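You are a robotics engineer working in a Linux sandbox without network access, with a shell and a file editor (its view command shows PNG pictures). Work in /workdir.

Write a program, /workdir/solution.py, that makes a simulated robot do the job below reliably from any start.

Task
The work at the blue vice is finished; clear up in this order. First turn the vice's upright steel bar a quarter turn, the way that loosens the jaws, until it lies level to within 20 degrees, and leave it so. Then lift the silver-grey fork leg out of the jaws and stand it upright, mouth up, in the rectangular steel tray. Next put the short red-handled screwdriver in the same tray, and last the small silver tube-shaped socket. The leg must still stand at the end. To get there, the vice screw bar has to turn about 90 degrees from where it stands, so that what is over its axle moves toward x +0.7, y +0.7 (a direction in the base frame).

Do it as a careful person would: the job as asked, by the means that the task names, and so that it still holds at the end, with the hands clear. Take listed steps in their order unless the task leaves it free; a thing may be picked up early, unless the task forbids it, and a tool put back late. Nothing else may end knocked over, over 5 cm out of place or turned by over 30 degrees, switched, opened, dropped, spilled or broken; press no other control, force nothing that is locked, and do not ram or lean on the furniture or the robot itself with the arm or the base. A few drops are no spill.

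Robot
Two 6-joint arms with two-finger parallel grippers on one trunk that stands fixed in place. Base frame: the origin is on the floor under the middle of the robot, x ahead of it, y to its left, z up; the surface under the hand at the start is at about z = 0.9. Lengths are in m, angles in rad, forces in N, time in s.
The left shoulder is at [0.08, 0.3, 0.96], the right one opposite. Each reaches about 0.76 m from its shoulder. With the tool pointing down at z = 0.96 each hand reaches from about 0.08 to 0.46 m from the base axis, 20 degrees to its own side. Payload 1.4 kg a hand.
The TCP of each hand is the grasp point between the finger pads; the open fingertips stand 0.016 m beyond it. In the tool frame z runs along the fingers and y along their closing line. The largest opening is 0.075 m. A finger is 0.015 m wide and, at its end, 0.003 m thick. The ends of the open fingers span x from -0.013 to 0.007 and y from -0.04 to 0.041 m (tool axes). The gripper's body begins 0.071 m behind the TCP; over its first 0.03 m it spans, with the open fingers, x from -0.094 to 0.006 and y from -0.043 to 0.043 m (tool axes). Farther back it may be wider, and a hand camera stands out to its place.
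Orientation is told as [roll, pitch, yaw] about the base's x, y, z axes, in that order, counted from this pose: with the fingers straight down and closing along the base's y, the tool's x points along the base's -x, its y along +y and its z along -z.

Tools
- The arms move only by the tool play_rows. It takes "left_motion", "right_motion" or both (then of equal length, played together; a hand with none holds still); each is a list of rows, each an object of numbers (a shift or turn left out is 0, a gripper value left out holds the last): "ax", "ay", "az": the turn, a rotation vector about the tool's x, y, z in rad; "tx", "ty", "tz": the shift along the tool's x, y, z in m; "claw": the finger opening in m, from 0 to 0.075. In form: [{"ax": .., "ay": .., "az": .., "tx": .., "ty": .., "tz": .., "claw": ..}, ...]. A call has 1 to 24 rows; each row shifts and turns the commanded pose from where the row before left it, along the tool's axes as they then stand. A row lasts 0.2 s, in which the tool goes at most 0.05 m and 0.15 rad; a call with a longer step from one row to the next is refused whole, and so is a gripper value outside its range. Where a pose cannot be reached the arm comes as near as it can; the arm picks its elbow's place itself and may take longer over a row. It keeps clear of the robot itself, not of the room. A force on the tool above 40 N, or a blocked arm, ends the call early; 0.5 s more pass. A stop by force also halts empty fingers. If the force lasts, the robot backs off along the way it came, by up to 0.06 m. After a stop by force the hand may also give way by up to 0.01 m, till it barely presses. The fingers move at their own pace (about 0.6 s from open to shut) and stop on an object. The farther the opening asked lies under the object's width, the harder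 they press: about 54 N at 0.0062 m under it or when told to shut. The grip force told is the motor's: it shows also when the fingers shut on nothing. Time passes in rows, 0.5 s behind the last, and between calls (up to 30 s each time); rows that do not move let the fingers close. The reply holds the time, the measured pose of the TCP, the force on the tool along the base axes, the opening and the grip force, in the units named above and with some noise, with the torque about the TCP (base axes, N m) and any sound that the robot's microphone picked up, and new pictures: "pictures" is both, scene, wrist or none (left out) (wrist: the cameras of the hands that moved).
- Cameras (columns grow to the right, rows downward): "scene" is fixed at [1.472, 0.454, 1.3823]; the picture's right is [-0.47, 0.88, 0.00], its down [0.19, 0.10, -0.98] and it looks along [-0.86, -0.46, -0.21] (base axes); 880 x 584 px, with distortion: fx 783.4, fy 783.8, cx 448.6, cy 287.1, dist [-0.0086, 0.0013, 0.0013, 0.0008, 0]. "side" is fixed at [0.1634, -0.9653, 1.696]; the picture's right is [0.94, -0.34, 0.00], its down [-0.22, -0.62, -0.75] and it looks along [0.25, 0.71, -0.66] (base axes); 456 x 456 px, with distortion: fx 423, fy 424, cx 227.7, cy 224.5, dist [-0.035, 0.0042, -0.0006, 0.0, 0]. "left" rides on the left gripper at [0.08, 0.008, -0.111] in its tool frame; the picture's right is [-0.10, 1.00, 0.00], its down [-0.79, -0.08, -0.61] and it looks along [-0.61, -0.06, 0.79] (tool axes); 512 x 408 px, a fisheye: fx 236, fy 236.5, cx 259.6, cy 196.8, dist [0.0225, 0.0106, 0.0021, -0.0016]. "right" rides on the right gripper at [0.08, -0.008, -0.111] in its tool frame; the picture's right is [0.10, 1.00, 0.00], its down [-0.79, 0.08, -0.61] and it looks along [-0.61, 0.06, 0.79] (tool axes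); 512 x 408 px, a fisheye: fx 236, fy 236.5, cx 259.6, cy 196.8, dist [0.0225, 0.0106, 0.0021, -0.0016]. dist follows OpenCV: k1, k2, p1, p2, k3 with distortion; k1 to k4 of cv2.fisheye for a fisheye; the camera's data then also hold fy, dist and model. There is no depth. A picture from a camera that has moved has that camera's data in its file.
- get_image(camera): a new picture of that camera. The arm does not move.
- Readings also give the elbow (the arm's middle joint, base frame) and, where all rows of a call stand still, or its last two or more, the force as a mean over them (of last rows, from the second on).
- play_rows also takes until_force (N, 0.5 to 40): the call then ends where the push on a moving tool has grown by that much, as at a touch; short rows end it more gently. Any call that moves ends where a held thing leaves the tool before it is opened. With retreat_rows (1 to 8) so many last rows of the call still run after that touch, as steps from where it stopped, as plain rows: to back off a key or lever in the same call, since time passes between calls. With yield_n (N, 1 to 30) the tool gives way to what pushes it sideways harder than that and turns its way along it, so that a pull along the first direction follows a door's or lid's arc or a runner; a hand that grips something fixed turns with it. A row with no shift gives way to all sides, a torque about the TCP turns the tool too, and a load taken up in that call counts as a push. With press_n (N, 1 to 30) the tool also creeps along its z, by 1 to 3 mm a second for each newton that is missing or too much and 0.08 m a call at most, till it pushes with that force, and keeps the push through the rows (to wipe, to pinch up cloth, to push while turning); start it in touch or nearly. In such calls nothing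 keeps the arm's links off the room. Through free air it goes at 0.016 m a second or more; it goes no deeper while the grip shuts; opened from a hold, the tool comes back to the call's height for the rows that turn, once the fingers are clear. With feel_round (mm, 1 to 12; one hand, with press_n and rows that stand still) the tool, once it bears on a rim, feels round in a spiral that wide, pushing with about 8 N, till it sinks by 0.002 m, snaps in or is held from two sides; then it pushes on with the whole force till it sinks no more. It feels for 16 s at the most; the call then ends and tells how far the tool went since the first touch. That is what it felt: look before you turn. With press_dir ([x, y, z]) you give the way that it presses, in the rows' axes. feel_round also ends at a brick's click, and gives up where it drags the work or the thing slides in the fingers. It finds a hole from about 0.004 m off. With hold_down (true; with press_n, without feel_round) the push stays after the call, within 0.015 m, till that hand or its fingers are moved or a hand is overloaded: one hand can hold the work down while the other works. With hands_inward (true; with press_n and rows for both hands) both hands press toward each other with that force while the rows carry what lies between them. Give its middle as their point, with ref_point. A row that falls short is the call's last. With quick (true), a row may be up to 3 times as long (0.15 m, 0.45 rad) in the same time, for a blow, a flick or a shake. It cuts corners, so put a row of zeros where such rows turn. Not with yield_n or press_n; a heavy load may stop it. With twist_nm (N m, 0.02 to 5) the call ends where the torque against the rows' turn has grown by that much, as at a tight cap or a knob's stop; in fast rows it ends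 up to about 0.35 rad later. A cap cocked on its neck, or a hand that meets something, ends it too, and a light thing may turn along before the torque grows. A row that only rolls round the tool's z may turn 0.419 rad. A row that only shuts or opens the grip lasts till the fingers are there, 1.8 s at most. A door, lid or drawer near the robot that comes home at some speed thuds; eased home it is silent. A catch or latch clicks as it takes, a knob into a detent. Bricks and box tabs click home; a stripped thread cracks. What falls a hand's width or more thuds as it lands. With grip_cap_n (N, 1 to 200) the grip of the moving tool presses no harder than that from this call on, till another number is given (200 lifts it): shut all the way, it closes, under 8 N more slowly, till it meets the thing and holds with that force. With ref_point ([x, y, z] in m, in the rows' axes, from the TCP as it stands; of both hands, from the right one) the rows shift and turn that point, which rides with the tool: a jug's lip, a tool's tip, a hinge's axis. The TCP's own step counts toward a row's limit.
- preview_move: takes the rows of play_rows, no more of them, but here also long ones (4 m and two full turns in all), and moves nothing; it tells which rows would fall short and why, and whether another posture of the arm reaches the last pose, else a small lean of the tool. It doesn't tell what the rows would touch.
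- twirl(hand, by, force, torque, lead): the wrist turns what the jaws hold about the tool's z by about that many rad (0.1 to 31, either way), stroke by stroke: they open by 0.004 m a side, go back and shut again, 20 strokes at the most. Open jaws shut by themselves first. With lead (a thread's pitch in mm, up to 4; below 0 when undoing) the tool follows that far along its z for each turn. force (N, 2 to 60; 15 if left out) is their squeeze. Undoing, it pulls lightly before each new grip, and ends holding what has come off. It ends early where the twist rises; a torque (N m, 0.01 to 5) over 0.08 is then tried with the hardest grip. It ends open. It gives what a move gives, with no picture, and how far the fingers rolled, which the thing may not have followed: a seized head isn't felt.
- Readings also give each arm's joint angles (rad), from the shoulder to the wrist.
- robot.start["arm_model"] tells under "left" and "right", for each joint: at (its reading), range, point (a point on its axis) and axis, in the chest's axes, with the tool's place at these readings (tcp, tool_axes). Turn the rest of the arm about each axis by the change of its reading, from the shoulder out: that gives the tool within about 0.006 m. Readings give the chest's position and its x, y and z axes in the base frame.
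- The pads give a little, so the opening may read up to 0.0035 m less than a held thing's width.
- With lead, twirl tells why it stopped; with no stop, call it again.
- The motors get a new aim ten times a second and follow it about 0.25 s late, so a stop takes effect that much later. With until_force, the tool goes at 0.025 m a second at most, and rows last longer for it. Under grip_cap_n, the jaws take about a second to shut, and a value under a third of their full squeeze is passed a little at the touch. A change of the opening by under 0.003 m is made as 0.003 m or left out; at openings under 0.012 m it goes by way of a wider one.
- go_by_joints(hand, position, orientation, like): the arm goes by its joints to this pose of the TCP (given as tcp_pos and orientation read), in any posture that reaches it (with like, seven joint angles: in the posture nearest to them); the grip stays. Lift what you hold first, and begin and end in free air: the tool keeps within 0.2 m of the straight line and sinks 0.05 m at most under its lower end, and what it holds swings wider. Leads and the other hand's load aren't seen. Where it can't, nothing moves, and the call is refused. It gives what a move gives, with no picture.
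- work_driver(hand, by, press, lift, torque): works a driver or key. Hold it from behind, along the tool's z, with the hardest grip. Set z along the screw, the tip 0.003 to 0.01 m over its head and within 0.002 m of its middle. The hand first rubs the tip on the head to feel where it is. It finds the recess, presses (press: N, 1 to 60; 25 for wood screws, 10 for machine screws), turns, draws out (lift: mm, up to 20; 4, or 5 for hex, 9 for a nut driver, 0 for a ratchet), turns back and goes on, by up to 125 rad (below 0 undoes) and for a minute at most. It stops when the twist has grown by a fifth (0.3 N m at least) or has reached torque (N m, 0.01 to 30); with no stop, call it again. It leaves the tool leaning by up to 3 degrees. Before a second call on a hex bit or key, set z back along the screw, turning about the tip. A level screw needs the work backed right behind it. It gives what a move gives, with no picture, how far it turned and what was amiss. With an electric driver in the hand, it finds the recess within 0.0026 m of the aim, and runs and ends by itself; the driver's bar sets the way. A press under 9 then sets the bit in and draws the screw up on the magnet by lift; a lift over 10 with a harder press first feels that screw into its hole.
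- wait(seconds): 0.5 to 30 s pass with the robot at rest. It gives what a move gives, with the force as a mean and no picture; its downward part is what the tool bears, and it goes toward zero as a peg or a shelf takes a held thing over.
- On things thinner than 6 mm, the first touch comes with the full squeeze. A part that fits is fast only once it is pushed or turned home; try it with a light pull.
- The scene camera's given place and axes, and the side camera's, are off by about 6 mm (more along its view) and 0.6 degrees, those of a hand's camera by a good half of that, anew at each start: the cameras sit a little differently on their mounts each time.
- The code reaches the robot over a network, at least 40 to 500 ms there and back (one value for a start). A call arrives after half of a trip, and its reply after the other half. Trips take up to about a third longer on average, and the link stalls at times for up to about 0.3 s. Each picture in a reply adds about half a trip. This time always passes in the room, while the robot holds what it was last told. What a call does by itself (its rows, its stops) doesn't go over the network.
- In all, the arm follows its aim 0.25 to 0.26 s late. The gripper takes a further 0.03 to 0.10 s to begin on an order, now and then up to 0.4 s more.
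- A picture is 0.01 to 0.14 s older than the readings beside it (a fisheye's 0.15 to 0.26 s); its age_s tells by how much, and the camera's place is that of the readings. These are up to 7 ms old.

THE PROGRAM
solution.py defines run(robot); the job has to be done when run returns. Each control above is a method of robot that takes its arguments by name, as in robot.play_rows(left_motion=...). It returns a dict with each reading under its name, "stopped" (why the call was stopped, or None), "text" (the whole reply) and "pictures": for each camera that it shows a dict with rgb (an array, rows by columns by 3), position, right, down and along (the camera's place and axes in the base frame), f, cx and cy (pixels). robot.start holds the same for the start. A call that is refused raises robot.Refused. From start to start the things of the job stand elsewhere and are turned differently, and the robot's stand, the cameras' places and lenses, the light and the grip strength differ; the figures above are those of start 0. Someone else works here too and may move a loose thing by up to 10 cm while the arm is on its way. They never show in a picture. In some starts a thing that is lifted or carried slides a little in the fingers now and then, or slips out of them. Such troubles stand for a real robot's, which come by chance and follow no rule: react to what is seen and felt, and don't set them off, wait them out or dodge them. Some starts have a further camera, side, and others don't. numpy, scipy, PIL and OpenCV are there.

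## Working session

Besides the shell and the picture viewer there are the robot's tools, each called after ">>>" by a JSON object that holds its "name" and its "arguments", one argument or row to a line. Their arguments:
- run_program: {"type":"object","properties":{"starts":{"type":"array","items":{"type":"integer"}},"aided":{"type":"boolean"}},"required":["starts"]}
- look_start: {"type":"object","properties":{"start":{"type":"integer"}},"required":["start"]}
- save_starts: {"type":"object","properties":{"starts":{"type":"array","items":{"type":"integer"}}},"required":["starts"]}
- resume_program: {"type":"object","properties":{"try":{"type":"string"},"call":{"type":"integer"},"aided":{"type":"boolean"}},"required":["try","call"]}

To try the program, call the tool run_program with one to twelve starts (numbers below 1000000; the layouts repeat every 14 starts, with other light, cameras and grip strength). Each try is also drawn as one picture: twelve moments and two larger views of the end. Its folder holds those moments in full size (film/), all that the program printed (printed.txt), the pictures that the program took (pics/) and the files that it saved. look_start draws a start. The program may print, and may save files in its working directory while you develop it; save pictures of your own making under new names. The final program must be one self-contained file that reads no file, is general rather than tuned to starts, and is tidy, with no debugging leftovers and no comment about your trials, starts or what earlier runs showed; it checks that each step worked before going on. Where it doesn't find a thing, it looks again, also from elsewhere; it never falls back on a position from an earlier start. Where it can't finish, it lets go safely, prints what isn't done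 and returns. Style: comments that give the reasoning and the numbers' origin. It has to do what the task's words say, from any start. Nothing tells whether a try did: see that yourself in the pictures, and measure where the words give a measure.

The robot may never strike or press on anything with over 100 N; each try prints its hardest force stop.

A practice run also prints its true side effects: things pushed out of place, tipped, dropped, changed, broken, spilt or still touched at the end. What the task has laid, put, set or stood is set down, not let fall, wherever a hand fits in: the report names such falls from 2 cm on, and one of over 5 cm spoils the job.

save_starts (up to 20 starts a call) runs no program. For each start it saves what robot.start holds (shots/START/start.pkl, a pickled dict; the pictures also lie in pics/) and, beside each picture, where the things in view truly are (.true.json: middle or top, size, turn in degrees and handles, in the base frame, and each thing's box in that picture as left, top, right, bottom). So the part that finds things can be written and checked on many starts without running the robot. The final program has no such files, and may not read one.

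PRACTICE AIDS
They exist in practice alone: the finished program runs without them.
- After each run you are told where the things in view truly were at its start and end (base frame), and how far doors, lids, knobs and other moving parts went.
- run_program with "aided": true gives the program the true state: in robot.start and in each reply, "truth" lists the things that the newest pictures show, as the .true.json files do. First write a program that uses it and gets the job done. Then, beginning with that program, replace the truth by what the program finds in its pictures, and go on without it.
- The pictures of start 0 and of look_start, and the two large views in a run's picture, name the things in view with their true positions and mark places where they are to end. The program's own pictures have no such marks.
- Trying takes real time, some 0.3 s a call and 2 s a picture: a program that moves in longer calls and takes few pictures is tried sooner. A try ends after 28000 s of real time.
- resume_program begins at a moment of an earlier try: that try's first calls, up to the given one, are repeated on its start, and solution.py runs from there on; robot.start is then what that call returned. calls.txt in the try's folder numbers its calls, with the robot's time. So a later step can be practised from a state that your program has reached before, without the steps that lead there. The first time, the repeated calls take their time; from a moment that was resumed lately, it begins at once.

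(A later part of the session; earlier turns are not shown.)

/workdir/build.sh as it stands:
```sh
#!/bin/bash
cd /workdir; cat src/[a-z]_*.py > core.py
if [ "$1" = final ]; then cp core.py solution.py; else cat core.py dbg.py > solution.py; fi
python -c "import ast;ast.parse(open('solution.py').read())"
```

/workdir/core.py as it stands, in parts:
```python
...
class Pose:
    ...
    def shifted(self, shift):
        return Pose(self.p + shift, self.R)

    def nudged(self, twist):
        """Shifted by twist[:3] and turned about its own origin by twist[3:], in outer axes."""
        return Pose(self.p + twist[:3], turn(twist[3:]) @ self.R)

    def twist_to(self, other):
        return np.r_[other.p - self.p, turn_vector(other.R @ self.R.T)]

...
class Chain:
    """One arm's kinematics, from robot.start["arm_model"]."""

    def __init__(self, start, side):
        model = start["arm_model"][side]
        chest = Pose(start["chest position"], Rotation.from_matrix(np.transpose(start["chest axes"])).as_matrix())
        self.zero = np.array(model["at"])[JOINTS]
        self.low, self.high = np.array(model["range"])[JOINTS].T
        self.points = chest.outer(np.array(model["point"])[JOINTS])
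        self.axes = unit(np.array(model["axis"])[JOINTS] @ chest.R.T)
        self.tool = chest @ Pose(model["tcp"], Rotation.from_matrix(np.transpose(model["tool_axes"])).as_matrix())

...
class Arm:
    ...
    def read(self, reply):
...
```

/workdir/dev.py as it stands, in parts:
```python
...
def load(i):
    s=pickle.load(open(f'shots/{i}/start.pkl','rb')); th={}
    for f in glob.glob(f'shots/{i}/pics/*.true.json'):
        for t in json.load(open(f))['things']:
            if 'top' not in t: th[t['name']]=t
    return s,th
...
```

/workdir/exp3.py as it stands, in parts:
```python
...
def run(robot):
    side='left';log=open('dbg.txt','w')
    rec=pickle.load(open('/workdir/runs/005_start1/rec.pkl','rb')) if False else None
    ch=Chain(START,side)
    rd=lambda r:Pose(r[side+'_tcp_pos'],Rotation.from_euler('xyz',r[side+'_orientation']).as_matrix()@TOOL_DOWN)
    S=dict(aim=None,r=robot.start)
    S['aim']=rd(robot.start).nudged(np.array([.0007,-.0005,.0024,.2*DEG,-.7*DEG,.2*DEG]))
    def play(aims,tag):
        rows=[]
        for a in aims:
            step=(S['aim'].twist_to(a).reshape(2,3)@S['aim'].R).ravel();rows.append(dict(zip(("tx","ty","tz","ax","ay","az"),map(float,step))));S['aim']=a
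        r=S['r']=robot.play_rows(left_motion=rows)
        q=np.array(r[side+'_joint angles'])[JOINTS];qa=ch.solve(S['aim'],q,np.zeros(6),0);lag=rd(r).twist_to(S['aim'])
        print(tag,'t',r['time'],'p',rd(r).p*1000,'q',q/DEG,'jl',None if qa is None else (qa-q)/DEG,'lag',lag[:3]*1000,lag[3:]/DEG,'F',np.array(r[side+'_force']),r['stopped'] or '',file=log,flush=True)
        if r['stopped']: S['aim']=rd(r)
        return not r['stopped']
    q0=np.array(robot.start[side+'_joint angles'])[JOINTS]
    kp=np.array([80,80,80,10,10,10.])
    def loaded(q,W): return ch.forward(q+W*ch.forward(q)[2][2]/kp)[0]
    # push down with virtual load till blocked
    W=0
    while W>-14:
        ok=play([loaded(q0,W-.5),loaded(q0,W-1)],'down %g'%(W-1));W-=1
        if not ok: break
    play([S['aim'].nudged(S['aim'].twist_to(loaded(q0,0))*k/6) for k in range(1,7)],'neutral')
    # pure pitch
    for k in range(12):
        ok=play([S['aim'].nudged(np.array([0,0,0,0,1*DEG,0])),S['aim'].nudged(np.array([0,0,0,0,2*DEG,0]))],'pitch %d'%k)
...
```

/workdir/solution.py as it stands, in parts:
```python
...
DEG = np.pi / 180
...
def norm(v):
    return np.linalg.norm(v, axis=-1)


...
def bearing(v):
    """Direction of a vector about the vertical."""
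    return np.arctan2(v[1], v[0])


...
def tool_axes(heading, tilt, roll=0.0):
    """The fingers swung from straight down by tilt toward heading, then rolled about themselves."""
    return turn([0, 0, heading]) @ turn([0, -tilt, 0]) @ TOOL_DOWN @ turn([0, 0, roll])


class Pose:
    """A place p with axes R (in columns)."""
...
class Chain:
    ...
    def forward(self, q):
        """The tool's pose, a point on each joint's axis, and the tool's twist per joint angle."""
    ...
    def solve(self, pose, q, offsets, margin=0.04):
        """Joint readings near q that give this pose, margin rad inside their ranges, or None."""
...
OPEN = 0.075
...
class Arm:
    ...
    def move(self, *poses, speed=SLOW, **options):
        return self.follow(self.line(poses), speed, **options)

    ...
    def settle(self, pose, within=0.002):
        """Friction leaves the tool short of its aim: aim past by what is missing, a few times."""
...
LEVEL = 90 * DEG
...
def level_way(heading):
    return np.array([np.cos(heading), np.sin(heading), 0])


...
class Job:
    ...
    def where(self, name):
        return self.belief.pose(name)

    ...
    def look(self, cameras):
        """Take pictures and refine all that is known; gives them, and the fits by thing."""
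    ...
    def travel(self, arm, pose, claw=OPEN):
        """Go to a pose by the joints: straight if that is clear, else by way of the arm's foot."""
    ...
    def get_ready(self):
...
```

>>> {"name": "resume_program", "arguments": {
  "try": "005_start1",
  "call": 65,
  "aided": true
}}

```text
start 1: the program crashed; ended at 158 s after 37 calls; force stops 0; side effects: fork leg is still touched; picture: runs/006_start1/film.png
truly, at the start (base frame, m): vice screw bar middle [0.389, 0.27, 0.946], turned to 2250.0 degrees (shut 0.0, open 200.0); fork leg middle [0.481, 0.27, 1.124], turned 0.0 degrees; small steel tray top [0.64, 0.041, 0.904], turned 75.0 degrees; red screwdriver middle [0.674, -0.192, 0.912], turned -13.0 degrees; small steel tray middle [0.64, 0.041, 0.916], turned 75.0 degrees; 16 mm socket middle [0.62, -0.381, 0.916], turned 118.0 degrees; vice jaw middle [0.464, 0.27, 0.97], slid to 0.0375 (shut 0.0, open 0.08); oil bottle cap middle [0.46, 0.68, 0.935], turned -20.0 degrees; fork oil bottle middle [0.46, 0.68, 0.845], turned -20.0 degrees; new oil seal middle [0.17, 0.63, 0.755], turned 0.0 degrees; open grease tub middle [0.58, 0.68, 0.768], turned 0.0 degrees; new oil seal middle [0.12, 0.63, 0.755], turned 0.0 degrees; dust seal middle [0.175, 0.69, 0.756], turned 0.0 degrees; dust seal middle [0.12, 0.69, 0.756], turned 0.0 degrees; fork cap bolt middle [0.17, 0.745, 0.761], turned 0.0 degrees; left workbench drawer middle [0.695, -0.021, 0.778], slid to 0.0 (shut 0.0, open 0.415)
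truly, at the end (base frame, m): vice screw bar middle [0.388, 0.27, 0.946], turned to 2330.2 degrees (shut 0.0, open 200.0); fork leg middle [0.481, 0.268, 1.124], turned 4.0 degrees; small steel tray top [0.64, 0.041, 0.904], turned 75.0 degrees; red screwdriver middle [0.674, -0.192, 0.912], turned -13.0 degrees; small steel tray middle [0.64, 0.041, 0.916], turned 75.0 degrees; 16 mm socket middle [0.62, -0.381, 0.916], turned 118.0 degrees; vice jaw middle [0.463, 0.27, 0.97], slid to 0.0388 (shut 0.0, open 0.08)
truly, parts that move: vice screw bar turns from 0 (shut) to 200 (open) degrees: 2250 at the start, 2250 to 2330.2 on the way, 2330.2 at the end; vice jaw slides from 0 (shut) to 80 (open) mm: 37.5 at the start, 37.5 to 38.8 on the way, 38.8 at the end; left workbench drawer slides from 0 (shut) to 415 (open) mm: 0 at the start, 0 to 0 on the way, 0 at the end
Traceback (most recent call last):
  File "solution.py", line 1199, in run
    for W in np.arange(1,7.1,.5): play([loaded(q0,W-.25),loaded(q0,W)],'up %g'%W)
                                  ~~~~^^^^^^^^^^^^^^^^^^^^^^^^^^^^^^^^^^^^^^^^^^^
  File "solution.py", line 1180, in play
    r=S['r']=robot.play_rows(left_motion=rows)
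             ~~~~~~~~~~~~~~~^^^^^^^^^^^^^^^^^^
Refused: row 1 steps farther than a row can; nothing moved
```

```bash
cd /workdir && cat runs/006*/dbg.txt
```

```text
down -1 t 120.8 p [ 478.7  268.2 1224.9] q [  4.5 -19.8 112.3  -5.1  89.9  -2.1] jl [0.1 0.3 0.4 1.3 0.1 0. ] lag [  0.5  -0.1 -10.4] [0.2 1.9 0.1] F [0.9 0.5 1.6] 
down -2 t 121.8 p [ 478.7  268.3 1224.2] q [  4.5 -19.8 112.4  -5.1  89.9  -2. ] jl [ 0.1  0.6  0.6  2.7  0.1 -0.1] lag [  0.7  -0.2 -20.5] [0.3 3.9 0. ] F [-0.1  0.7  2.3] 
down -3 t 122.7 p [ 478.6  268.6 1223.7] q [  4.4 -19.8 112.3  -4.8  89.9  -2. ] jl [ 0.2  0.9  1.1  3.8  0.1 -0.1] lag [  0.6  -0.5 -30.7] [0.6 5.7 0.1] F [-0.7 -0.3  2.9] 
down -4 t 123.7 p [ 478.5  268.6 1223.4] q [  4.5 -19.8 112.3  -4.8  89.9  -2. ] jl [ 0.1  1.1  1.4  5.1  0.1 -0.1] lag [  0.2  -0.4 -41.1] [0.8 7.6 0.1] F [1.4 0.9 6.5] 
down -5 t 124.7 p [ 478.6  268.8 1222.9] q [  4.4 -19.8 112.4  -4.8  89.9  -2. ] jl [ 0.2  1.4  1.6  6.5  0.1 -0.1] lag [ -0.7  -0.6 -51.3] [ 0.9  9.6 -0. ] F [1.2 0.6 6.4] 
down -6 t 125.6 p [ 478.5  268.9 1222.5] q [  4.4 -19.8 112.4  -4.7  89.9  -1.9] jl [ 0.2  1.7  2.   7.8  0.1 -0.2] lag [ -1.8  -0.6 -61.4] [ 1.  11.5 -0. ] F [0.9 0.1 6.9] 
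down -7 t 126.6 p [ 478.5  269.5 1221.6] q [  4.3 -19.8 112.3  -4.3  89.8  -1.9] jl [ 0.3  2.   2.5  8.8  0.2 -0.2] lag [ -3.2  -1.1 -70.9] [ 1.3 13.2 -0. ] F [-2.5 -0.8  4.2] 
down -8 t 127.5 p [ 478.2  268.9 1221. ] q [  4.3 -19.8 112.4  -4.4  89.7  -1.7] jl [ 0.3  2.3  2.7 10.3  0.3 -0.3] lag [ -4.7  -0.3 -80.7] [ 1.5 15.2  0. ] F [-0.9  0.8  7.1] 
down -9 t 129.0 p [ 478.2  268.7 1217. ] q [  4.4 -19.7 112.4  -3.5  89.6  -2.7] jl [ 0.2  2.5  3.1 10.7  0.4  0.7] lag [ -6.8   0.  -86.9] [ 0.6 16.4  0.4] F [-1.2  1.   7. ] 
down -10 t 130.0 p [ 477.6  269.3 1216.2] q [  4.3 -19.9 112.7  -3.7  89.5  -2.7] jl [ 0.3  2.9  3.1 12.4  0.5  0.7] lag [ -8.5  -0.4 -96.2] [ 0.8 18.4  0.3] F [-0.2 -0.4 10.5] 
down -11 t 131.4 p [ 478.2  269.4 1221.2] q [  4.3 -19.9 112.4  -4.3  89.5  -3. ] jl [ 0.3  3.2  3.7 14.3  0.5  1. ] lag [ -11.8   -0.3 -111.2] [ 0.8 21.3  0.3] F [ 0.8 -0.5  1.1] stopped in row 2 (left hand): the arm was blocked; the commanded pose is now the measured one
neutral t 133.2 p [ 478.   268.5 1221.3] q [  4.6 -19.9 112.4  -4.4  89.8  -2.8] jl [-0.   0.1 -0.1 -0.8  0.2  0.7] lag [ 0.8 -0.3  4.1] [-0.8 -0.8  0.1] F [-0.2  0.7  1.2] 
pitch 0 t 134.2 p [ 479.   268.7 1221.1] q [  4.4 -19.3 110.7  -2.   89.7  -2.8] jl [ 0.1  0.1 -0.8  0.5  0.3  0.8] lag [-0.2 -0.5  4.3] [-0.9 -0.2  0.2] F [-2.3 -0.7 -0.4] 
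pitch 1 t 135.2 p [ 478.8  268.6 1220.8] q [  4.5 -18.6 108.6   1.4  89.8  -2.7] jl [ 0.   0.2 -1.1  0.8  0.2  0.9] lag [-0.  -0.4  4.6] [-0.9  0.   0.1] F [-3.   0.1  0.2] 
pitch 2 t 136.2 p [ 478.8  268.6 1220.4] q [  4.5 -17.9 106.4   4.7  89.8  -2.6] jl [-0.   0.3 -1.4  1.1  0.1  0.9] lag [-0.  -0.4  5. ] [-0.9  0.1  0.1] F [-0.8  0.3  0.7] 
pitch 3 t 137.2 p [ 482.   268.6 1220.4] q [  4.3 -16.5 104.    7.2  89.3  -2.8] jl [ 0.2 -0.1 -1.6  2.2  0.6  1.3] lag [-3.2 -0.4  5. ] [-1.2  0.7  0.5] F [ 0.8  1.4 -0.9] 
pitch 4 t 138.1 p [ 485.9  266.5 1221.1] q [  4.2 -14.9 101.4   9.6  88.4  -3.3] jl [ 0.2 -0.6 -1.8  3.5  1.4  2. ] lag [-7.1  1.7  4.3] [-1.7  1.4  1.4] F [-0.1  2.  -2.9] 
pitch 5 t 139.1 p [ 489.8  264.2 1220.8] q [  4.2 -13.3  98.8  12.   87.4  -3.9] jl [ 0.2 -1.  -1.9  4.7  2.4  2.7] lag [-11.    4.    4.6] [-2.1  2.   2.4] F [ 0.4  2.6 -5.2] 
pitch 6 t 140.1 p [ 492.4  262.8 1221.4] q [  4.1 -11.8  96.1  14.7  86.7  -4.2] jl [ 0.2 -1.3 -2.1  5.6  3.   3.1] lag [-13.6   5.4   4. ] [-2.4  2.4  3.2] F [ -1.3   4.6 -11.8] 
pitch 7 t 141.0 p [ 492.6  262.2 1221.6] q [  4.  -10.8  93.8  17.7  86.3  -4.4] jl [ 0.3 -0.9 -2.8  6.2  3.3  3.5] lag [-13.8   6.    3.8] [-2.5  2.9  3.7] F [ 0.7  2.3 -5.7] 
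pitch 8 t 142.0 p [ 493.   261.6 1222. ] q [ 4.  -9.3 90.4 21.6 85.9 -4.6] jl [ 0.2 -1.  -2.5  5.9  3.7  3.8] lag [-14.2   6.6   3.4] [-2.6  2.8  4.2] F [ 0.   1.9 -6.3] 
pitch 9 t 142.9 p [ 493.4  259.8 1222.2] q [ 4.1 -7.7 87.  25.5 85.6 -4.8] jl [ 0.1 -1.  -2.3  5.7  3.9  4.2] lag [-14.6   8.4   3.2] [-2.7  2.7  4.8] F [-2.2  3.1 -9.1] 
pitch 10 t 143.9 p [ 493.6  258.7 1222.5] q [ 4.1 -6.1 83.7 29.2 85.1 -5.2] jl [ 0.  -1.  -2.3  5.6  4.3  4.7] lag [-14.8   9.5   2.9] [-2.9  2.9  5.5] F [ -3.9   3.7 -10.4] 
pitch 11 t 144.9 p [ 494.1  257.6 1222.7] q [ 4.1 -4.4 80.3 32.8 84.6 -5.5] jl [-0.  -0.9 -2.3  5.7  4.6  5.1] lag [-15.3  10.6   2.7] [-2.9  3.   6.1] F [-1.5  3.1 -8.4] 
neutral t 146.6 p [ 478.   267.1 1221.7] q [  4.6 -19.8 112.   -3.8  89.3  -2.9] jl [-0.  -0.   0.3 -1.4  0.7  0.8] lag [0.8 1.1 3.7] [-0.9 -1.   0.7] F [2.  0.9 2.6] 
up 1 t 147.6 p [ 478.1  267.6 1221.9] q [  4.5 -19.8 112.2  -4.3  89.3  -2.9] jl [ 0.1 -0.3 -0.2 -2.3  0.7  0.8] lag [-0.1  0.7 14.3] [-1.  -2.8  0.5] F [ 0.7 -0.2  1.2] 
up 1.5 t 148.5 p [ 478.3  268.  1222.6] q [  4.4 -19.8 112.1  -4.2  89.3  -2.9] jl [ 0.2 -0.4 -0.4 -3.1  0.7  0.8] lag [-0.9  0.3 19.1] [-1.1 -3.8  0.5] F [-1.5 -0.5 -2.3] 
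up 2 t 149.5 p [ 478.2  267.4 1222.5] q [  4.5 -19.8 112.2  -4.3  89.3  -2.9] jl [ 0.1 -0.6 -0.6 -3.7  0.7  0.8] lag [-1.4  0.9 24.6] [-1.2 -4.8  0.5] F [-0.8  1.  -2.2] 
up 2.5 t 150.5 p [ 478.2  266.9 1222.7] q [  4.6 -19.8 112.2  -4.4  89.4  -2.9] jl [-0.  -0.7 -0.8 -4.3  0.6  0.8] lag [-2.1  1.5 29.9] [-1.2 -5.7  0.6] F [-1.3  1.1 -1. ] 
up 3 t 151.4 p [ 478.2  267.2 1223. ] q [  4.6 -19.8 112.2  -4.4  89.4  -2.9] jl [-0.  -0.9 -0.9 -5.   0.6  0.8] lag [-2.8  1.3 35. ] [-1.4 -6.7  0.5] F [-1.   0.9 -2.6] 
up 3.5 t 152.4 p [ 478.2  266.9 1223.2] q [  4.6 -19.8 112.2  -4.5  89.4  -2.9] jl [-0.  -1.  -1.1 -5.5  0.6  0.8] lag [-3.7  1.6 40.3] [-1.4 -7.6  0.6] F [-0.6  0.5 -2.2] 
up 4 t 153.3 p [ 478.2  266.7 1223.4] q [  4.6 -19.8 112.2  -4.5  89.4  -2.9] jl [-0.  -1.1 -1.3 -6.2  0.6  0.8] lag [-4.6  1.9 45.5] [-1.6 -8.5  0.5] F [ 0.8  0.7 -0.9] 
up 4.5 t 154.3 p [ 478.2  266.6 1223.6] q [  4.6 -19.8 112.3  -4.7  89.4  -2.9] jl [ 0.  -1.3 -1.6 -6.8  0.6  0.8] lag [-5.7  2.1 50.7] [-1.7 -9.4  0.6] F [ 1.   0.6 -0.2] 
up 5 t 155.3 p [ 478.2  268.2 1224.1] q [  4.4 -19.9 112.2  -4.7  89.3  -3. ] jl [ 0.2 -1.4 -1.6 -7.5  0.7  0.8] lag [-6.8  0.6 55.7] [ -1.7 -10.4   0.4] F [ 1.9 -0.5 -4.9] 
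up 5.5 t 156.2 p [ 478.2  267.4 1224.1] q [  4.5 -19.8 112.2  -4.7  89.4  -3. ] jl [ 0.1 -1.6 -1.8 -8.2  0.6  0.8] lag [-8.   1.5 61.1] [ -1.8 -11.4   0.4] F [ 0.   0.3 -5.4] 
up 6 t 157.7 p [ 478.2  267.1 1221.7] q [  4.5 -19.8 112.3  -4.5  89.2  -3.2] jl [ 0.1 -1.7 -2.1 -9.   0.8  1. ] lag [-9.2  1.9 68.9] [ -2.1 -12.8   0.6] F [-1.3  0.4  0.3] stopped in row 2 (left hand): the arm was blocked; the commanded pose is now the measured one
```

```bash
cd /workdir && python - <<'EOF'
s=open('exp3.py').read()
s=s[:s.index('    # push down')]+'''
    def ramp(W0,W1,tag,q=q0):
        return play([loaded(q,W) for W in np.linspace(W0,W1,int(abs(W1-W0)/1.5)+2)[1:]],tag)
    def back(): play([S['aim'].nudged(S['aim'].twist_to(loaded(q0,0))*k/6) for k in range(1,7)],'neutral')
    W=0
    for W1 in np.arange(-3,-9,-.5):
        if not ramp(W,W1,'down %g'%W1): break
        W=W1
        if not play([S['aim']]*8,'  zero rows'): break
    back();W=0
    for W1 in np.arange(-3,-9,-.5):
        if not ramp(W,W1,'down %g'%W1): break
        W=W1
        if not play([S['aim'].shifted([0,0,-.0001*k]) for k in range(1,9)],'  tiny rows'): break
    back()
    # sideways-free push along the tool: position lag without pitch lag
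    for k in range(12):
        a=S['aim']
        if not play([a.shifted([0,0,-.002*k]) for k in range(1,6)],'z only %d'%k): break
    back()
'''
open('exp3.py','w').write(s)
import pickle
rec=pickle.load(open('/workdir/runs/005_start1/rec.pkl','rb'));st=rec[0][2]
S={k:st[k] for k in ('arm_model','chest position','chest axes')}
open('start1_model.txt','w').write('\nSTART='+repr(S))
EOF
cat core.py start1_model.txt exp3.py > solution.py
```

```text
(no output)
```

>>> {"name": "resume_program", "arguments": {
  "try": "005_start1",
  "call": 65
}}

```text
start 1: the program ran to its end; ended at 216 s after 63 calls; force stops 0; side effects: fork leg is still touched; picture: runs/007_start1/film.png
truly, at the start (base frame, m): vice screw bar middle [0.389, 0.27, 0.946], turned to 2250.0 degrees (shut 0.0, open 200.0); fork leg middle [0.481, 0.27, 1.124], turned 0.0 degrees; small steel tray top [0.64, 0.041, 0.904], turned 75.0 degrees; red screwdriver middle [0.674, -0.192, 0.912], turned -13.0 degrees; small steel tray middle [0.64, 0.041, 0.916], turned 75.0 degrees; 16 mm socket middle [0.62, -0.381, 0.916], turned 118.0 degrees; vice jaw middle [0.464, 0.27, 0.97], slid to 0.0375 (shut 0.0, open 0.08); oil bottle cap middle [0.46, 0.68, 0.935], turned -20.0 degrees; fork oil bottle middle [0.46, 0.68, 0.845], turned -20.0 degrees; new oil seal middle [0.17, 0.63, 0.755], turned 0.0 degrees; open grease tub middle [0.58, 0.68, 0.768], turned 0.0 degrees; new oil seal middle [0.12, 0.63, 0.755], turned 0.0 degrees; dust seal middle [0.175, 0.69, 0.756], turned 0.0 degrees; dust seal middle [0.12, 0.69, 0.756], turned 0.0 degrees; fork cap bolt middle [0.17, 0.745, 0.761], turned 0.0 degrees; left workbench drawer middle [0.695, -0.021, 0.778],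 slid to 0.0 (shut 0.0, open 0.415)
truly, at the end (base frame, m): vice screw bar middle [0.388, 0.27, 0.946], turned to 2330.2 degrees (shut 0.0, open 200.0); fork leg middle [0.483, 0.269, 1.125], turned 0.0 degrees; small steel tray top [0.64, 0.041, 0.904], turned 75.0 degrees; red screwdriver middle [0.674, -0.192, 0.912], turned -13.0 degrees; small steel tray middle [0.64, 0.041, 0.916], turned 75.0 degrees; 16 mm socket middle [0.62, -0.381, 0.916], turned 118.0 degrees; vice jaw middle [0.463, 0.27, 0.97], slid to 0.0388 (shut 0.0, open 0.08)
truly, parts that move: vice screw bar turns from 0 (shut) to 200 (open) degrees: 2250 at the start, 2250 to 2330.2 on the way, 2330.2 at the end; vice jaw slides from 0 (shut) to 80 (open) mm: 37.5 at the start, 37.5 to 38.8 on the way, 38.8 at the end; left workbench drawer slides from 0 (shut) to 415 (open) mm: 0 at the start, 0 to 0 on the way, 0 at the end
```

```bash
cd /workdir && sed 's/ q \[[^]]*\]//; s/(left hand).*//' runs/007*/dbg.txt
```

```text
down -3 t 121.0 p [ 478.6  268.9 1223.7] jl [ 0.2  0.9  1.1  3.8  0.1 -0.1] lag [  0.6  -0.8 -30.7] [0.6 5.7 0. ] F [-1.1  0.   2. ] 
  zero rows t 123.2 p [ 478.6  268.9 1223.7] jl [ 0.2  0.9  1.1  3.8  0.1 -0.1] lag [  0.6  -0.8 -30.7] [0.5 5.7 0. ] F [-1.   0.3  1.9] 
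down -3.5 t 123.9 p [ 478.6  268.6 1223.4] jl [ 0.2  1.   1.2  4.5  0.1 -0.1] lag [  0.4  -0.5 -35.8] [ 0.6  6.6 -0.1] F [-2.4  0.6  1.2] 
  zero rows t 126.1 p [ 478.6  268.6 1223.4] jl [ 0.2  1.   1.2  4.5  0.1 -0.1] lag [  0.4  -0.5 -35.8] [0.6 6.6 0. ] F [-1.2  0.9  1.9] 
down -4 t 127.1 p [ 478.8  269.1 1223.1] jl [ 0.2  1.1  1.4  5.1  0.1 -0.1] lag [ -0.1  -0.9 -40.8] [ 0.7  7.6 -0.1] F [-3.6 -0.5  0.3] 
  zero rows t 129.2 p [ 478.7  268.6 1223.1] jl [ 0.2  1.1  1.4  5.   0.1 -0.1] lag [  0.   -0.4 -40.8] [0.7 7.6 0. ] F [-1.4  0.3  3. ] 
down -4.5 t 130.0 p [ 478.7  268.9 1223. ] jl [ 0.2  1.3  1.6  5.8  0.1 -0.1] lag [ -0.4  -0.7 -46.1] [ 0.8  8.6 -0. ] F [-0.4  0.   4.3] 
  zero rows t 132.2 p [ 478.7  268.9 1223. ] jl [ 0.2  1.3  1.6  5.8  0.1 -0.1] lag [ -0.4  -0.7 -46.1] [0.8 8.6 0. ] F [-0.3  0.4  5.1] 
down -5 t 133.0 p [ 478.5  268.1 1222.7] jl [ 0.1  1.4  1.8  6.4  0.1 -0.1] lag [ -0.6   0.1 -51.1] [ 0.8  9.5 -0. ] F [-2.8  1.   1.7] 
  zero rows t 135.2 p [ 478.5  268.3 1222.7] jl [ 0.1  1.4  1.8  6.4  0.1 -0.1] lag [ -0.6  -0.1 -51.1] [ 0.8  9.5 -0. ] F [-1.2  0.9  3.9] 
down -5.5 t 135.9 p [ 478.6  268.7 1222.5] jl [ 0.2  1.6  1.9  7.   0.1 -0.1] lag [ -1.2  -0.4 -56.1] [ 0.9 10.5 -0.1] F [-0.8  1.3  3.2] 
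  zero rows t 138.1 p [ 478.6  268.7 1222.5] jl [ 0.2  1.6  1.9  7.   0.1 -0.1] lag [ -1.2  -0.4 -56.1] [ 0.9 10.5 -0.1] F [-1.1  0.2  4.2] 
down -6 t 138.8 p [ 478.6  268.8 1222.2] jl [ 0.2  1.7  2.2  7.5  0.1 -0.1] lag [ -1.9  -0.5 -61.1] [ 1.  11.3 -0.1] F [-1.5  0.8  3.1] 
  zero rows t 141.0 p [ 478.6  268.8 1222.2] jl [ 0.2  1.7  2.2  7.4  0.1 -0.1] lag [ -1.9  -0.5 -61.1] [ 1.  11.2 -0.1] F [-2.   0.7  3.4] 
down -6.5 t 141.8 p [ 478.5  268.5 1222.1] jl [ 0.1  1.9  2.3  8.3  0.1 -0.2] lag [ -2.4  -0.1 -66.2] [ 1.1 12.4  0. ] F [0.2 0.5 7.6] 
  zero rows t 143.9 p [ 478.5  268.6 1222. ] jl [ 0.2  1.9  2.3  8.3  0.1 -0.2] lag [ -2.4  -0.2 -66.1] [ 1.1 12.4 -0. ] F [0.3 0.1 7.1] 
down -7 t 144.7 p [ 478.2  268.7 1221.9] jl [ 0.1  2.   2.5  9.   0.1 -0.2] lag [ -2.9  -0.3 -71.2] [ 1.2 13.3 -0. ] F [-0.3  0.2  7.1] 
  zero rows t 146.9 p [ 478.2  268.8 1221.9] jl [ 0.2  2.   2.5  9.   0.1 -0.2] lag [ -2.9  -0.4 -71.2] [ 1.2 13.3 -0. ] F [0.1 0.5 8.2] 
down -7.5 t 147.6 p [ 478.2  269.2 1221.6] jl [ 0.2  2.1  2.5  9.7  0.1 -0.3] lag [ -3.8  -0.7 -76.1] [ 1.4 14.4 -0. ] F [0.5 0.  8.7] 
  zero rows t 149.8 p [ 478.2  269.2 1221.5] jl [ 0.2  2.1  2.5  9.7  0.1 -0.3] lag [ -3.8  -0.7 -76. ] [ 1.4 14.4 -0. ] F [ 0.1 -0.3  7.5] 
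down -8 t 150.6 p [ 478.6  268.9 1221.1] jl [ 0.2  2.3  2.7 10.4  0.2 -0.3] lag [ -5.1  -0.3 -80.8] [ 1.4 15.3 -0. ] F [-0.4  0.   8.1] 
  zero rows t 152.7 p [ 478.6  268.9 1220.9] jl [ 0.2  2.3  2.7 10.4  0.2 -0.3] lag [ -5.1  -0.3 -80.6] [ 1.5 15.2 -0.1] F [-1.5 -0.3  7. ] 
down -8.5 t 154.0 p [ 478.1  268.9 1217.7] jl [ 0.2  2.4  2.9 10.3  0.2  0.3] lag [ -5.6  -0.3 -82.5] [ 0.9 15.6  0.1] F [-1.7  0.4  6. ] 
  zero rows t 156.2 p [ 478.1  268.9 1217.7] jl [ 0.2  2.4  2.9 10.3  0.2  0.3] lag [ -5.6  -0.3 -82.5] [ 0.9 15.5  0.1] F [-1.9  0.4  6. ] 
neutral t 157.9 p [ 478.2  269.  1221.8] jl [ 0.2 -0.   0.1 -1.1  0.2  0.5] lag [ 0.6 -0.8  3.6] [-0.5 -1.   0. ] F [-1.6  0.  -1.3] 
down -3 t 159.1 p [ 478.3  269.9 1220.5] jl [0.3 0.9 1.1 3.1 0.3 0.4] lag [  0.9  -1.8 -27.5] [0. 5. 0.] F [-0.5 -0.2  3.6] 
  tiny rows t 161.2 p [ 478.3  269.4 1220.4] jl [0.3 0.8 1.3 2.9 0.3 0.4] lag [  0.9  -1.3 -28.2] [-0.   5.   0.1] F [-0.2 -1.1  2.6] 
down -3.5 t 162.0 p [ 478.2  268.8 1220.4] jl [0.2 1.  1.1 3.8 0.2 0.4] lag [  0.8  -0.7 -32.8] [0.1 5.9 0.1] F [-0.9 -0.8  4.6] 
  tiny rows t 164.2 p [ 478.2  269.  1220.4] jl [0.2 1.  1.3 3.6 0.2 0.4] lag [  0.8  -0.9 -33.6] [0.  6.  0.1] F [-0.2 -0.2  5. ] 
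down -4 t 164.9 p [ 478.1  268.7 1220.2] jl [0.2 1.1 1.3 4.5 0.2 0.4] lag [  0.6  -0.5 -37.9] [0.2 6.9 0.1] F [-0.7 -0.2  4.7] 
  tiny rows t 167.1 p [ 478.1  268.6 1220.2] jl [0.2 1.1 1.5 4.3 0.2 0.4] lag [  0.6  -0.4 -38.7] [0.1 7.  0.1] F [0.6 0.9 5.9] 
down -4.5 t 167.8 p [ 478.2  268.6 1220. ] jl [0.2 1.3 1.5 5.2 0.2 0.4] lag [  0.1  -0.4 -43.1] [0.2 8.  0.1] F [-0.8 -0.1  5. ] 
  tiny rows t 170.0 p [ 478.1  269.2 1220. ] jl [0.3 1.3 1.6 5.1 0.3 0.4] lag [  0.2  -1.  -43.9] [ 0.2  8.  -0. ] F [-0.5 -0.2  6.3] 
down -5 t 170.8 p [ 477.9  269.8 1219.6] jl [0.4 1.5 1.6 6.  0.3 0.4] lag [ -0.   -1.6 -48. ] [0.3 9.  0. ] F [-0.5 -1.1  5.9] 
  tiny rows t 172.9 p [ 478.1  268.8 1219.4] jl [0.2 1.5 1.8 5.8 0.3 0.4] lag [ -0.2  -0.6 -48.6] [0.4 9.  0.1] F [-0.6  0.   5.6] 
down -5.5 t 173.7 p [ 478.2  269.4 1219.3] jl [0.3 1.6 1.8 6.6 0.3 0.5] lag [ -0.8  -1.1 -52.9] [0.4 9.9 0.1] F [-0.9 -0.2  4.9] 
  tiny rows t 175.8 p [ 478.1  269.2 1219.3] jl [0.2 1.6 1.8 6.5 0.3 0.5] lag [ -0.7  -0.9 -53.7] [0.4 9.9 0.1] F [ 0.6 -0.5  5.6] 
down -6 t 176.6 p [ 478.   268.8 1219. ] jl [0.2 1.8 1.8 7.3 0.2 0.3] lag [ -1.3  -0.5 -57.9] [ 0.5 10.9  0.2] F [-0.2  0.2  6.2] 
  tiny rows t 178.8 p [ 478.   268.8 1219. ] jl [0.2 1.8 2.  7.1 0.3 0.3] lag [ -1.3  -0.5 -58.7] [ 0.5 10.9  0.2] F [-1.1  0.3  5.9] 
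down -6.5 t 179.5 p [ 478.   268.9 1218.8] jl [0.2 1.9 2.  8.  0.3 0.5] lag [ -1.9  -0.5 -62.9] [ 0.5 11.9  0.2] F [-0.4 -0.3  4.9] 
  tiny rows t 181.7 p [ 478.2  269.5 1218.8] jl [0.3 1.9 2.2 7.8 0.3 0.5] lag [ -2.1  -1.1 -63.7] [ 0.5 11.9  0.1] F [-0.9 -0.4  5.7] 
down -7 t 182.5 p [ 478.2  269.5 1218.6] jl [0.3 2.  2.2 8.7 0.3 0.5] lag [ -2.9  -1.1 -67.9] [ 0.6 12.9  0. ] F [-1.4  0.   5.7] 
  tiny rows t 184.6 p [ 478.1  269.  1218.6] jl [0.2 2.  2.4 8.5 0.3 0.5] lag [ -2.8  -0.6 -68.7] [ 0.6 12.9  0.1] F [-0.7 -0.8  5.6] 
down -7.5 t 185.4 p [ 478.2  268.6 1218.2] jl [0.2 2.1 2.5 9.3 0.2 0.4] lag [ -3.8  -0.1 -72.7] [ 0.7 13.8  0.1] F [-2.4  0.5  3.4] 
  tiny rows t 187.5 p [ 478.2  268.6 1218.2] jl [0.2 2.1 2.7 9.1 0.2 0.5] lag [ -3.8  -0.1 -73.5] [ 0.7 13.8  0.2] F [-0.5  0.4  6.2] 
down -8 t 188.3 p [ 478.   268.2 1218. ] jl [ 0.1  2.3  2.4 10.   0.2  0.5] lag [ -4.5   0.4 -77.7] [ 0.7 14.9  0.2] F [-0.2  0.7  8.2] 
  tiny rows t 190.5 p [ 477.7  268.4 1218.1] jl [0.1 2.3 2.6 9.9 0.2 0.5] lag [ -4.2   0.2 -78.6] [ 0.7 14.9  0.2] F [1.4 0.6 8.9] 
down -8.5 t 191.3 p [ 477.6  269.2 1217.9] jl [ 0.2  2.6  2.5 10.8  0.3  0.5] lag [ -5.1  -0.6 -82.7] [ 0.8 15.9  0.1] F [ 1.1 -0.3 10.1] 
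  tiny rows t 193.4 p [ 477.5  269.  1217.9] jl [ 0.2  2.6  2.6 10.8  0.3  0.5] lag [ -5.   -0.4 -83.5] [ 0.8 15.9  0.2] F [1.1 1.2 8.9] 
neutral t 195.2 p [ 477.5  268.8 1221.9] jl [ 0.1  0.3 -0.4 -0.5  0.3  0.5] lag [ 1.3 -0.6  3.5] [-0.6 -0.6  0. ] F [-2.1 -0.8 -4.1] 
z only 0 t 196.7 p [ 477.2  269.  1221.7] jl [ 0.2  0.3  0.8 -0.5  0.3  0.5] lag [ 1.6 -0.8 -6.3] [-0.5  0.6  0.1] F [ 1.9 -0.2  3.9] 
z only 1 t 198.3 p [ 477.3  269.4 1221.4] jl [0.2 0.4 1.3 0.5 0.3 0.6] lag [  1.5  -1.2 -16. ] [-0.4  2.2  0.1] F [ 2.5 -1.3  4.4] 
z only 2 t 199.8 p [ 477.3  269.4 1221. ] jl [0.2 0.6 1.7 1.8 0.3 0.7] lag [  1.5  -1.2 -25.6] [-0.4  4.   0.1] F [2.3 0.2 4.4] 
z only 3 t 201.4 p [ 477.   269.7 1220.8] jl [0.3 0.7 1.8 3.4 0.3 0.7] lag [  1.8  -1.5 -35.4] [-0.3  6.1 -0.1] F [ 2.  -0.9  6. ] 
z only 4 t 203.0 p [ 476.2  269.5 1220.4] jl [0.2 1.  2.1 4.8 0.3 0.8] lag [  2.6  -1.3 -45. ] [-0.2  7.9  0.1] F [ 3.  -0.5  6.5] 
z only 5 t 204.6 p [ 475.   268.9 1220.3] jl [0.2 1.4 2.2 6.3 0.3 0.8] lag [  3.8  -0.7 -54.9] [-0.1  9.8  0.2] F [ 3.3 -0.1  6.5] 
z only 6 t 206.1 p [ 474.4  268.9 1219.7] jl [0.1 1.6 2.6 7.3 0.4 0.9] lag [  4.4  -0.7 -64.3] [ 0.  11.5  0.1] F [2.4 0.3 8. ] 
z only 7 t 207.7 p [ 473.1  269.1 1219.5] jl [0.1 2.  2.8 8.4 0.3 0.9] lag [  5.7  -0.9 -74.1] [ 0.1 13.3  0.1] F [1.6 0.4 8.9] 
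z only 8 t 209.2 p [ 471.4  269.6 1219.3] jl [0.1 2.4 3.2 9.3 0.1 1. ] lag [  7.4  -1.4 -83.9] [ 0.2 14.9 -0.1] F [ 1.9 -0.7  8.4] 
z only 9 t 210.8 p [ 469.5  270.3 1218.7] jl [ 0.2  2.9  3.4 10.1  0.1  1.1] lag [  9.3  -2.1 -93.3] [ 0.2 16.5 -0.3] F [ 0.1 -0.4 10.8] 
z only 10 t 212.3 p [ 467.4  269.9 1217.3] jl [ 0.1  3.5  3.6 11.1 -0.   1.1] lag [  11.4   -1.7 -101.9] [ 0.4 18.2 -0.2] F [-0.4  0.1 12.7] 
z only 11 t 213.9 p [ 468.   271.3 1213.9] jl [ 0.1  3.7  4.2 10.9 -0.4  1.1] lag [  10.8   -3.1 -108.5] [ 0.5 18.9 -0.6] F [-1.3 -0.4 14. ] 
neutral t 215.7 p [ 482.   267.1 1220.3] jl [-0.2 -0.4 -1.3  2.   0.   0.8] lag [-3.2  1.1  5.1] [-0.7  0.5  0.2] F [ 0.6  1.1 -7.3] 
```

```bash
cd /workdir && cat > exp4.py <<'EOF'

def _exp(robot):
    job=Job(robot);job.get_ready();arm=job.arms[0];ch=arm.chain;log=open('exp.txt','w')
    kp=np.array([80,80,80,10,10,10.])
    def loaded(q,W): return ch.forward(q+W*ch.forward(q)[2][2]/kp)[0]
    for psi in (0,-55):
        def grip(back):
            p=job.where('leg').p;h=bearing(p-arm.foot)+psi*DEG
            return Pose(p+(0.003-back)*level_way(h),tool_axes(h,LEVEL))
        job.travel(arm,grip(.09));job.look([arm.side]);arm.move(grip(0));arm.settle(grip(0));arm.grip(0)
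        q0=arm.q.copy();print('psi',psi,'offsets',job.belief['left arm'][:6]/DEG,'true-read',arm.reading.twist_to(arm.pose)*np.r_[[1000]*3,[1/DEG]*3],file=log)
        for sign,step in ((1,.25),(-1,.25),(1,.5)):
            W=0;last=None
            arm.play([loaded(q0,sign*w) for w in (1,2,3,4)]);W=4
            while W<22:
                aims=[loaded(q0,sign*(W+step*k)) for k in (1,2)];W+=2*step;qb=arm.q.copy();rb=arm.reading
                ok=arm.play(aims)
                qa=ch.solve(aims[-1],qb,np.zeros(6),0);lag=rb.twist_to(aims[-1])
                line='W %.1f jl %s lag %.0f mm %.1f deg z %.1f F %s'%(sign*W,None if qa is None else (qa-qb)/DEG,norm(lag[:3])*1000,norm(lag[3:])/DEG,rb.p[2]*1000,arm.force)
                if not ok or rb.p[2]-ch.forward(q0)[0].p[2]>.03: break
                last=line
            print('  ok   ',last,file=log);print('  stop ',line,(arm.reply['stopped'] or '')[:50],file=log,flush=True)
            arm.play([arm.aim.nudged(arm.aim.twist_to(loaded(q0,0))*k/10) for k in range(1,11)])
        arm.grip(OPEN);arm.move(grip(.09))
_run=_exp
EOF
./build.sh; cat exp4.py >> solution.py
```

```text
(no output)
```

>>> {"name": "run_program", "arguments": {
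  "starts": [1,4,6],
  "aided": true
}}

```text
start 1: the program ran to its end; ended at 82 s after 48 calls; force stops 1, the hardest at 41 N; side effects: none; picture: runs/008_start1/film.png
truly, at the start (base frame, m): vice screw bar middle [0.389, 0.27, 0.946], turned to 2250.0 degrees (shut 0.0, open 200.0); fork leg middle [0.481, 0.27, 1.124], turned 0.0 degrees; small steel tray top [0.64, 0.041, 0.904], turned 75.0 degrees; red screwdriver middle [0.674, -0.192, 0.912], turned -13.0 degrees; small steel tray middle [0.64, 0.041, 0.916], turned 75.0 degrees; 16 mm socket middle [0.62, -0.381, 0.916], turned 118.0 degrees; vice jaw middle [0.464, 0.27, 0.97], slid to 0.0375 (shut 0.0, open 0.08); oil bottle cap middle [0.46, 0.68, 0.935], turned -20.0 degrees; fork oil bottle middle [0.46, 0.68, 0.845], turned -20.0 degrees; new oil seal middle [0.17, 0.63, 0.755], turned 0.0 degrees; open grease tub middle [0.58, 0.68, 0.768], turned 0.0 degrees; new oil seal middle [0.12, 0.63, 0.755], turned 0.0 degrees; dust seal middle [0.175, 0.69, 0.756], turned 0.0 degrees; dust seal middle [0.12, 0.69, 0.756], turned 0.0 degrees; fork cap bolt middle [0.17, 0.745, 0.761], turned 0.0 degrees; left workbench drawer middle [0.695, -0.021, 0.778], slid to 0.0 (shut 0.0, open 0.415)
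truly, at the end (base frame, m): vice screw bar middle [0.389, 0.27, 0.946], turned to 2250.0 degrees (shut 0.0, open 200.0); fork leg middle [0.481, 0.271, 1.124], turned 1.0 degrees; small steel tray top [0.64, 0.041, 0.904], turned 75.0 degrees; red screwdriver middle [0.674, -0.192, 0.912], turned -13.0 degrees; small steel tray middle [0.64, 0.041, 0.916], turned 75.0 degrees; 16 mm socket middle [0.62, -0.381, 0.916], turned 118.0 degrees; vice jaw middle [0.464, 0.27, 0.97], slid to 0.0375 (shut 0.0, open 0.08)
truly, parts that move: vice screw bar turns from 0 (shut) to 200 (open) degrees: 2250 at the start, 2250 to 2250 on the way, 2250 at the end; vice jaw slides from 0 (shut) to 80 (open) mm: 37.5 at the start, 37.5 to 37.5 on the way, 37.5 at the end; left workbench drawer slides from 0 (shut) to 415 (open) mm: 0 at the start, 0 to 0 on the way, 0 at the end
Traceback (most recent call last):
  File "solution.py", line 1229, in run
    try: _run(_Robot(robot))
         ~~~~^^^^^^^^^^^^^^^
  File "solution.py", line 1241, in _exp
    job.travel(arm,grip(.09));job.look([arm.side]);arm.move(grip(0));arm.settle(grip(0));arm.grip(0)
    ~~~~~~~~~~^^^^^^^^^^^^^^^
  File "solution.py", line 997, in travel
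    raise GiveUp(f"the {arm.side} arm can't reach where it has to go")
<run_path>.GiveUp: the left arm can't reach where it has to go

start 4: the program ran to its end; ended at 96 s after 47 calls; force stops 1, the hardest at 40 N; side effects: none; picture: runs/008_start4/film.png
truly, at the start (base frame, m): vice screw bar middle [0.389, 0.27, 0.946], turned to 2250.0 degrees (shut 0.0, open 200.0); fork leg middle [0.481, 0.27, 1.124], turned 0.0 degrees; small steel tray top [0.662, 0.03, 0.904], turned -107.0 degrees; red screwdriver middle [0.557, -0.359, 0.912], turned -50.0 degrees; small steel tray middle [0.662, 0.03, 0.916], turned -107.0 degrees; 16 mm socket middle [0.559, -0.233, 0.916], turned -97.0 degrees; vice jaw middle [0.464, 0.27, 0.97], slid to 0.0375 (shut 0.0, open 0.08); oil bottle cap middle [0.46, 0.68, 0.935], turned -20.0 degrees; fork oil bottle middle [0.46, 0.68, 0.845], turned -20.0 degrees; new oil seal middle [0.17, 0.63, 0.755], turned 0.0 degrees; open grease tub middle [0.58, 0.68, 0.768], turned 0.0 degrees; new oil seal middle [0.12, 0.63, 0.755], turned 0.0 degrees; dust seal middle [0.175, 0.69, 0.756], turned 0.0 degrees; dust seal middle [0.12, 0.69, 0.756], turned 0.0 degrees; fork cap bolt middle [0.17, 0.745, 0.761], turned 0.0 degrees; left workbench drawer middle [0.695, -0.021, 0.778], slid to 0.0 (shut 0.0, open 0.415)
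truly, at the end (base frame, m): vice screw bar middle [0.389, 0.27, 0.946], turned to 2250.0 degrees (shut 0.0, open 200.0); fork leg middle [0.481, 0.268, 1.124], turned -1.0 degrees; small steel tray top [0.662, 0.03, 0.904], turned -107.0 degrees; red screwdriver middle [0.557, -0.359, 0.912], turned -50.0 degrees; small steel tray middle [0.662, 0.03, 0.916], turned -107.0 degrees; 16 mm socket middle [0.559, -0.233, 0.916], turned -97.0 degrees; vice jaw middle [0.464, 0.27, 0.97], slid to 0.0375 (shut 0.0, open 0.08)
truly, parts that move: vice screw bar turns from 0 (shut) to 200 (open) degrees: 2250 at the start, 2250 to 2250 on the way, 2250 at the end; vice jaw slides from 0 (shut) to 80 (open) mm: 37.5 at the start, 37.5 to 37.5 on the way, 37.5 at the end; left workbench drawer slides from 0 (shut) to 415 (open) mm: 0 at the start, 0 to 0 on the way, 0 at the end
Traceback (most recent call last):
  File "solution.py", line 1229, in run
    try: _run(_Robot(robot))
         ~~~~^^^^^^^^^^^^^^^
  File "solution.py", line 1241, in _exp
    job.travel(arm,grip(.09));job.look([arm.side]);arm.move(grip(0));arm.settle(grip(0));arm.grip(0)
    ~~~~~~~~~~^^^^^^^^^^^^^^^
  File "solution.py", line 997, in travel
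    raise GiveUp(f"the {arm.side} arm can't reach where it has to go")
<run_path>.GiveUp: the left arm can't reach where it has to go

start 6: the program ran to its end; ended at 89 s after 51 calls; force stops 1, the hardest at 40 N; side effects: none; picture: runs/008_start6/film.png
truly, at the start (base frame, m): vice screw bar middle [0.389, 0.27, 0.946], turned to 2250.0 degrees (shut 0.0, open 200.0); fork leg middle [0.481, 0.27, 1.124], turned 0.0 degrees; small steel tray top [0.625, 0.085, 0.904], turned -81.0 degrees; red screwdriver middle [0.623, -0.208, 0.912], turned 136.0 degrees; small steel tray middle [0.625, 0.085, 0.916], turned -81.0 degrees; 16 mm socket middle [0.54, -0.272, 0.916], turned 105.0 degrees; vice jaw middle [0.464, 0.27, 0.97], slid to 0.0375 (shut 0.0, open 0.08); oil bottle cap middle [0.46, 0.68, 0.935], turned -20.0 degrees; fork oil bottle middle [0.46, 0.68, 0.845], turned -20.0 degrees; new oil seal middle [0.17, 0.63, 0.755], turned 0.0 degrees; open grease tub middle [0.58, 0.68, 0.768], turned 0.0 degrees; new oil seal middle [0.12, 0.63, 0.755], turned 0.0 degrees; dust seal middle [0.175, 0.69, 0.756], turned 0.0 degrees; dust seal middle [0.12, 0.69, 0.756], turned 0.0 degrees; fork cap bolt middle [0.17, 0.745, 0.761], turned 0.0 degrees; left workbench drawer middle [0.695, -0.021, 0.778], slid to 0.0 (shut 0.0, open 0.415)
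truly, at the end (base frame, m): vice screw bar middle [0.389, 0.27, 0.946], turned to 2250.0 degrees (shut 0.0, open 200.0); fork leg middle [0.481, 0.266, 1.125], turned 0.0 degrees; small steel tray top [0.625, 0.085, 0.904], turned -81.0 degrees; red screwdriver middle [0.623, -0.208, 0.912], turned 136.0 degrees; small steel tray middle [0.625, 0.085, 0.916], turned -81.0 degrees; 16 mm socket middle [0.54, -0.272, 0.916], turned 105.0 degrees; vice jaw middle [0.464, 0.27, 0.97], slid to 0.0375 (shut 0.0, open 0.08)
truly, parts that move: vice screw bar turns from 0 (shut) to 200 (open) degrees: 2250 at the start, 2250 to 2250 on the way, 2250 at the end; vice jaw slides from 0 (shut) to 80 (open) mm: 37.5 at the start, 37.5 to 37.5 on the way, 37.5 at the end; left workbench drawer slides from 0 (shut) to 415 (open) mm: 0 at the start, 0 to 0 on the way, 0 at the end
Traceback (most recent call last):
  File "solution.py", line 1229, in run
    try: _run(_Robot(robot))
         ~~~~^^^^^^^^^^^^^^^
  File "solution.py", line 1241, in _exp
    job.travel(arm,grip(.09));job.look([arm.side]);arm.move(grip(0));arm.settle(grip(0));arm.grip(0)
    ~~~~~~~~~~^^^^^^^^^^^^^^^
  File "solution.py", line 997, in travel
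    raise GiveUp(f"the {arm.side} arm can't reach where it has to go")
<run_path>.GiveUp: the left arm can't reach where it has to go
```

```bash
cd /workdir && tail -n 30 runs/008*/exp.txt
```

```text
==> runs/008_start1/exp.txt <==
psi 0 offsets [0.1 0.4 0.3 1.6 0.5 1.9] true-read [  3.    4.9 -10.4  -1.8   2.2   0.5]
  ok    W 6.5 jl [ 0.1 -1.7 -2.5 -8.   0.2  0.1] lag 67 mm 12.2 deg z 1214.2 F [-6.2 -1.7 -5. ]
  stop  W 7.0 jl [ 0.1 -1.9 -2.7 -8.6  0.2 -0. ] lag 72 mm 13.2 deg z 1214.4 F [-1.2 -0.8 -0.7] stopped in row 2 (left hand): the arm was blocked;
  ok    W -11.0 jl [-0.1  2.8  3.6 14.  -0.1  0. ] lag 104 mm 20.5 deg z 1205.0 F [-1.3  0.1  9.9]
  stop  W -11.5 jl [ 0.   3.1  3.7 14.7 -0.1 -0.1] lag 109 mm 21.5 deg z 1205.2 F [-1.6  0.1  1.4] stopped in row 2 (left hand): the arm was blocked;
  ok    W 7.0 jl [-0.3 -1.9 -2.4 -9.4 -0.3  0.1] lag 72 mm 13.6 deg z 1214.1 F [-1.6  0.5 -6.3]
  stop  W 8.0 jl [ -0.3  -2.2  -2.6 -10.7  -0.3   0.2] lag 83 mm 15.5 deg z 1214.6 F [-0.4  0.8  0.3] stopped in row 2 (left hand): the arm was blocked;

==> runs/008_start4/exp.txt <==
psi 0 offsets [-0.3 -0.1 -0.  -0.2 -0.9  0.4] true-read [-4.4  1.7  4.3 -0.5 -0.3 -0.5]
  ok    W 7.0 jl [ 0.2 -1.9 -2.5 -8.7  0.   0.4] lag 71 mm 13.1 deg z 1196.9 F [-3.4 -0.1 -7.3]
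  stop  W 7.5 jl [ 0.2 -2.  -2.7 -9.4  0.   0.3] lag 76 mm 14.0 deg z 1197.1 F [ 0.7  0.7 -0.5] stopped in row 2 (left hand): the arm was blocked;
  ok    W -8.5 jl [ 0.2  2.5  2.4 11.8 -0.3  0. ] lag 84 mm 16.7 deg z 1190.9 F [-1.2  0.   7. ]
  stop  W -9.0 jl [ 0.2  2.7  2.5 12.4 -0.3  0. ] lag 89 mm 17.6 deg z 1190.7 F [-0.4  0.5 -0.4] stopped in row 2 (left hand): the arm was blocked;
  ok    W 10.0 jl [ -0.1  -2.6  -3.6 -12.8  -0.2   0.4] lag 102 mm 18.9 deg z 1198.1 F [ -3.1   1.2 -10.3]
  stop  W 11.0 jl [ -0.1  -2.9  -3.8 -14.1  -0.2   0.6] lag 112 mm 20.8 deg z 1198.5 F [0.8 1.2 0.6] stopped in row 2 (left hand): the arm was blocked;

==> runs/008_start6/exp.txt <==
psi 0 offsets [-0.3  0.   0.2  0.5 -0.3 -0.4] true-read [-0.7  3.7 -5.4  0.5  0.7 -0. ]
  ok    W 8.5 jl [ -0.1  -2.3  -2.9 -11.    0.   -0. ] lag 88 mm 16.2 deg z 1209.7 F [ -6.5  -0.3 -10. ]
  stop  W 9.0 jl [  0.   -2.5  -3.1 -11.5   0.1  -0. ] lag 93 mm 17.1 deg z 1210.2 F [-1.5  0.1  0.7] stopped in row 2 (left hand): the arm was blocked;
  ok    W -10.5 jl [-0.1  2.8  3.5 13.4 -0.1 -0.1] lag 100 mm 19.7 deg z 1201.4 F [-4.  -0.4  8.5]
  stop  W -11.0 jl [-0.1  2.7  3.6 14.  -0.1  0.1] lag 104 mm 20.4 deg z 1199.7 F [-1.6 -1.1  0.8] stopped in row 2 (left hand): the arm was blocked;
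  ok    W 7.0 jl [-0.2 -1.9 -2.2 -9.6 -0.   0. ] lag 73 mm 13.7 deg z 1208.6 F [-2.9  1.4 -9.2]
  stop  W 8.0 jl [ -0.3  -2.2  -2.5 -10.9  -0.2   0.2] lag 83 mm 15.7 deg z 1209.3 F [-1.5 -0.5  0.1] stopped in row 2 (left hand): the arm was blocked;
```

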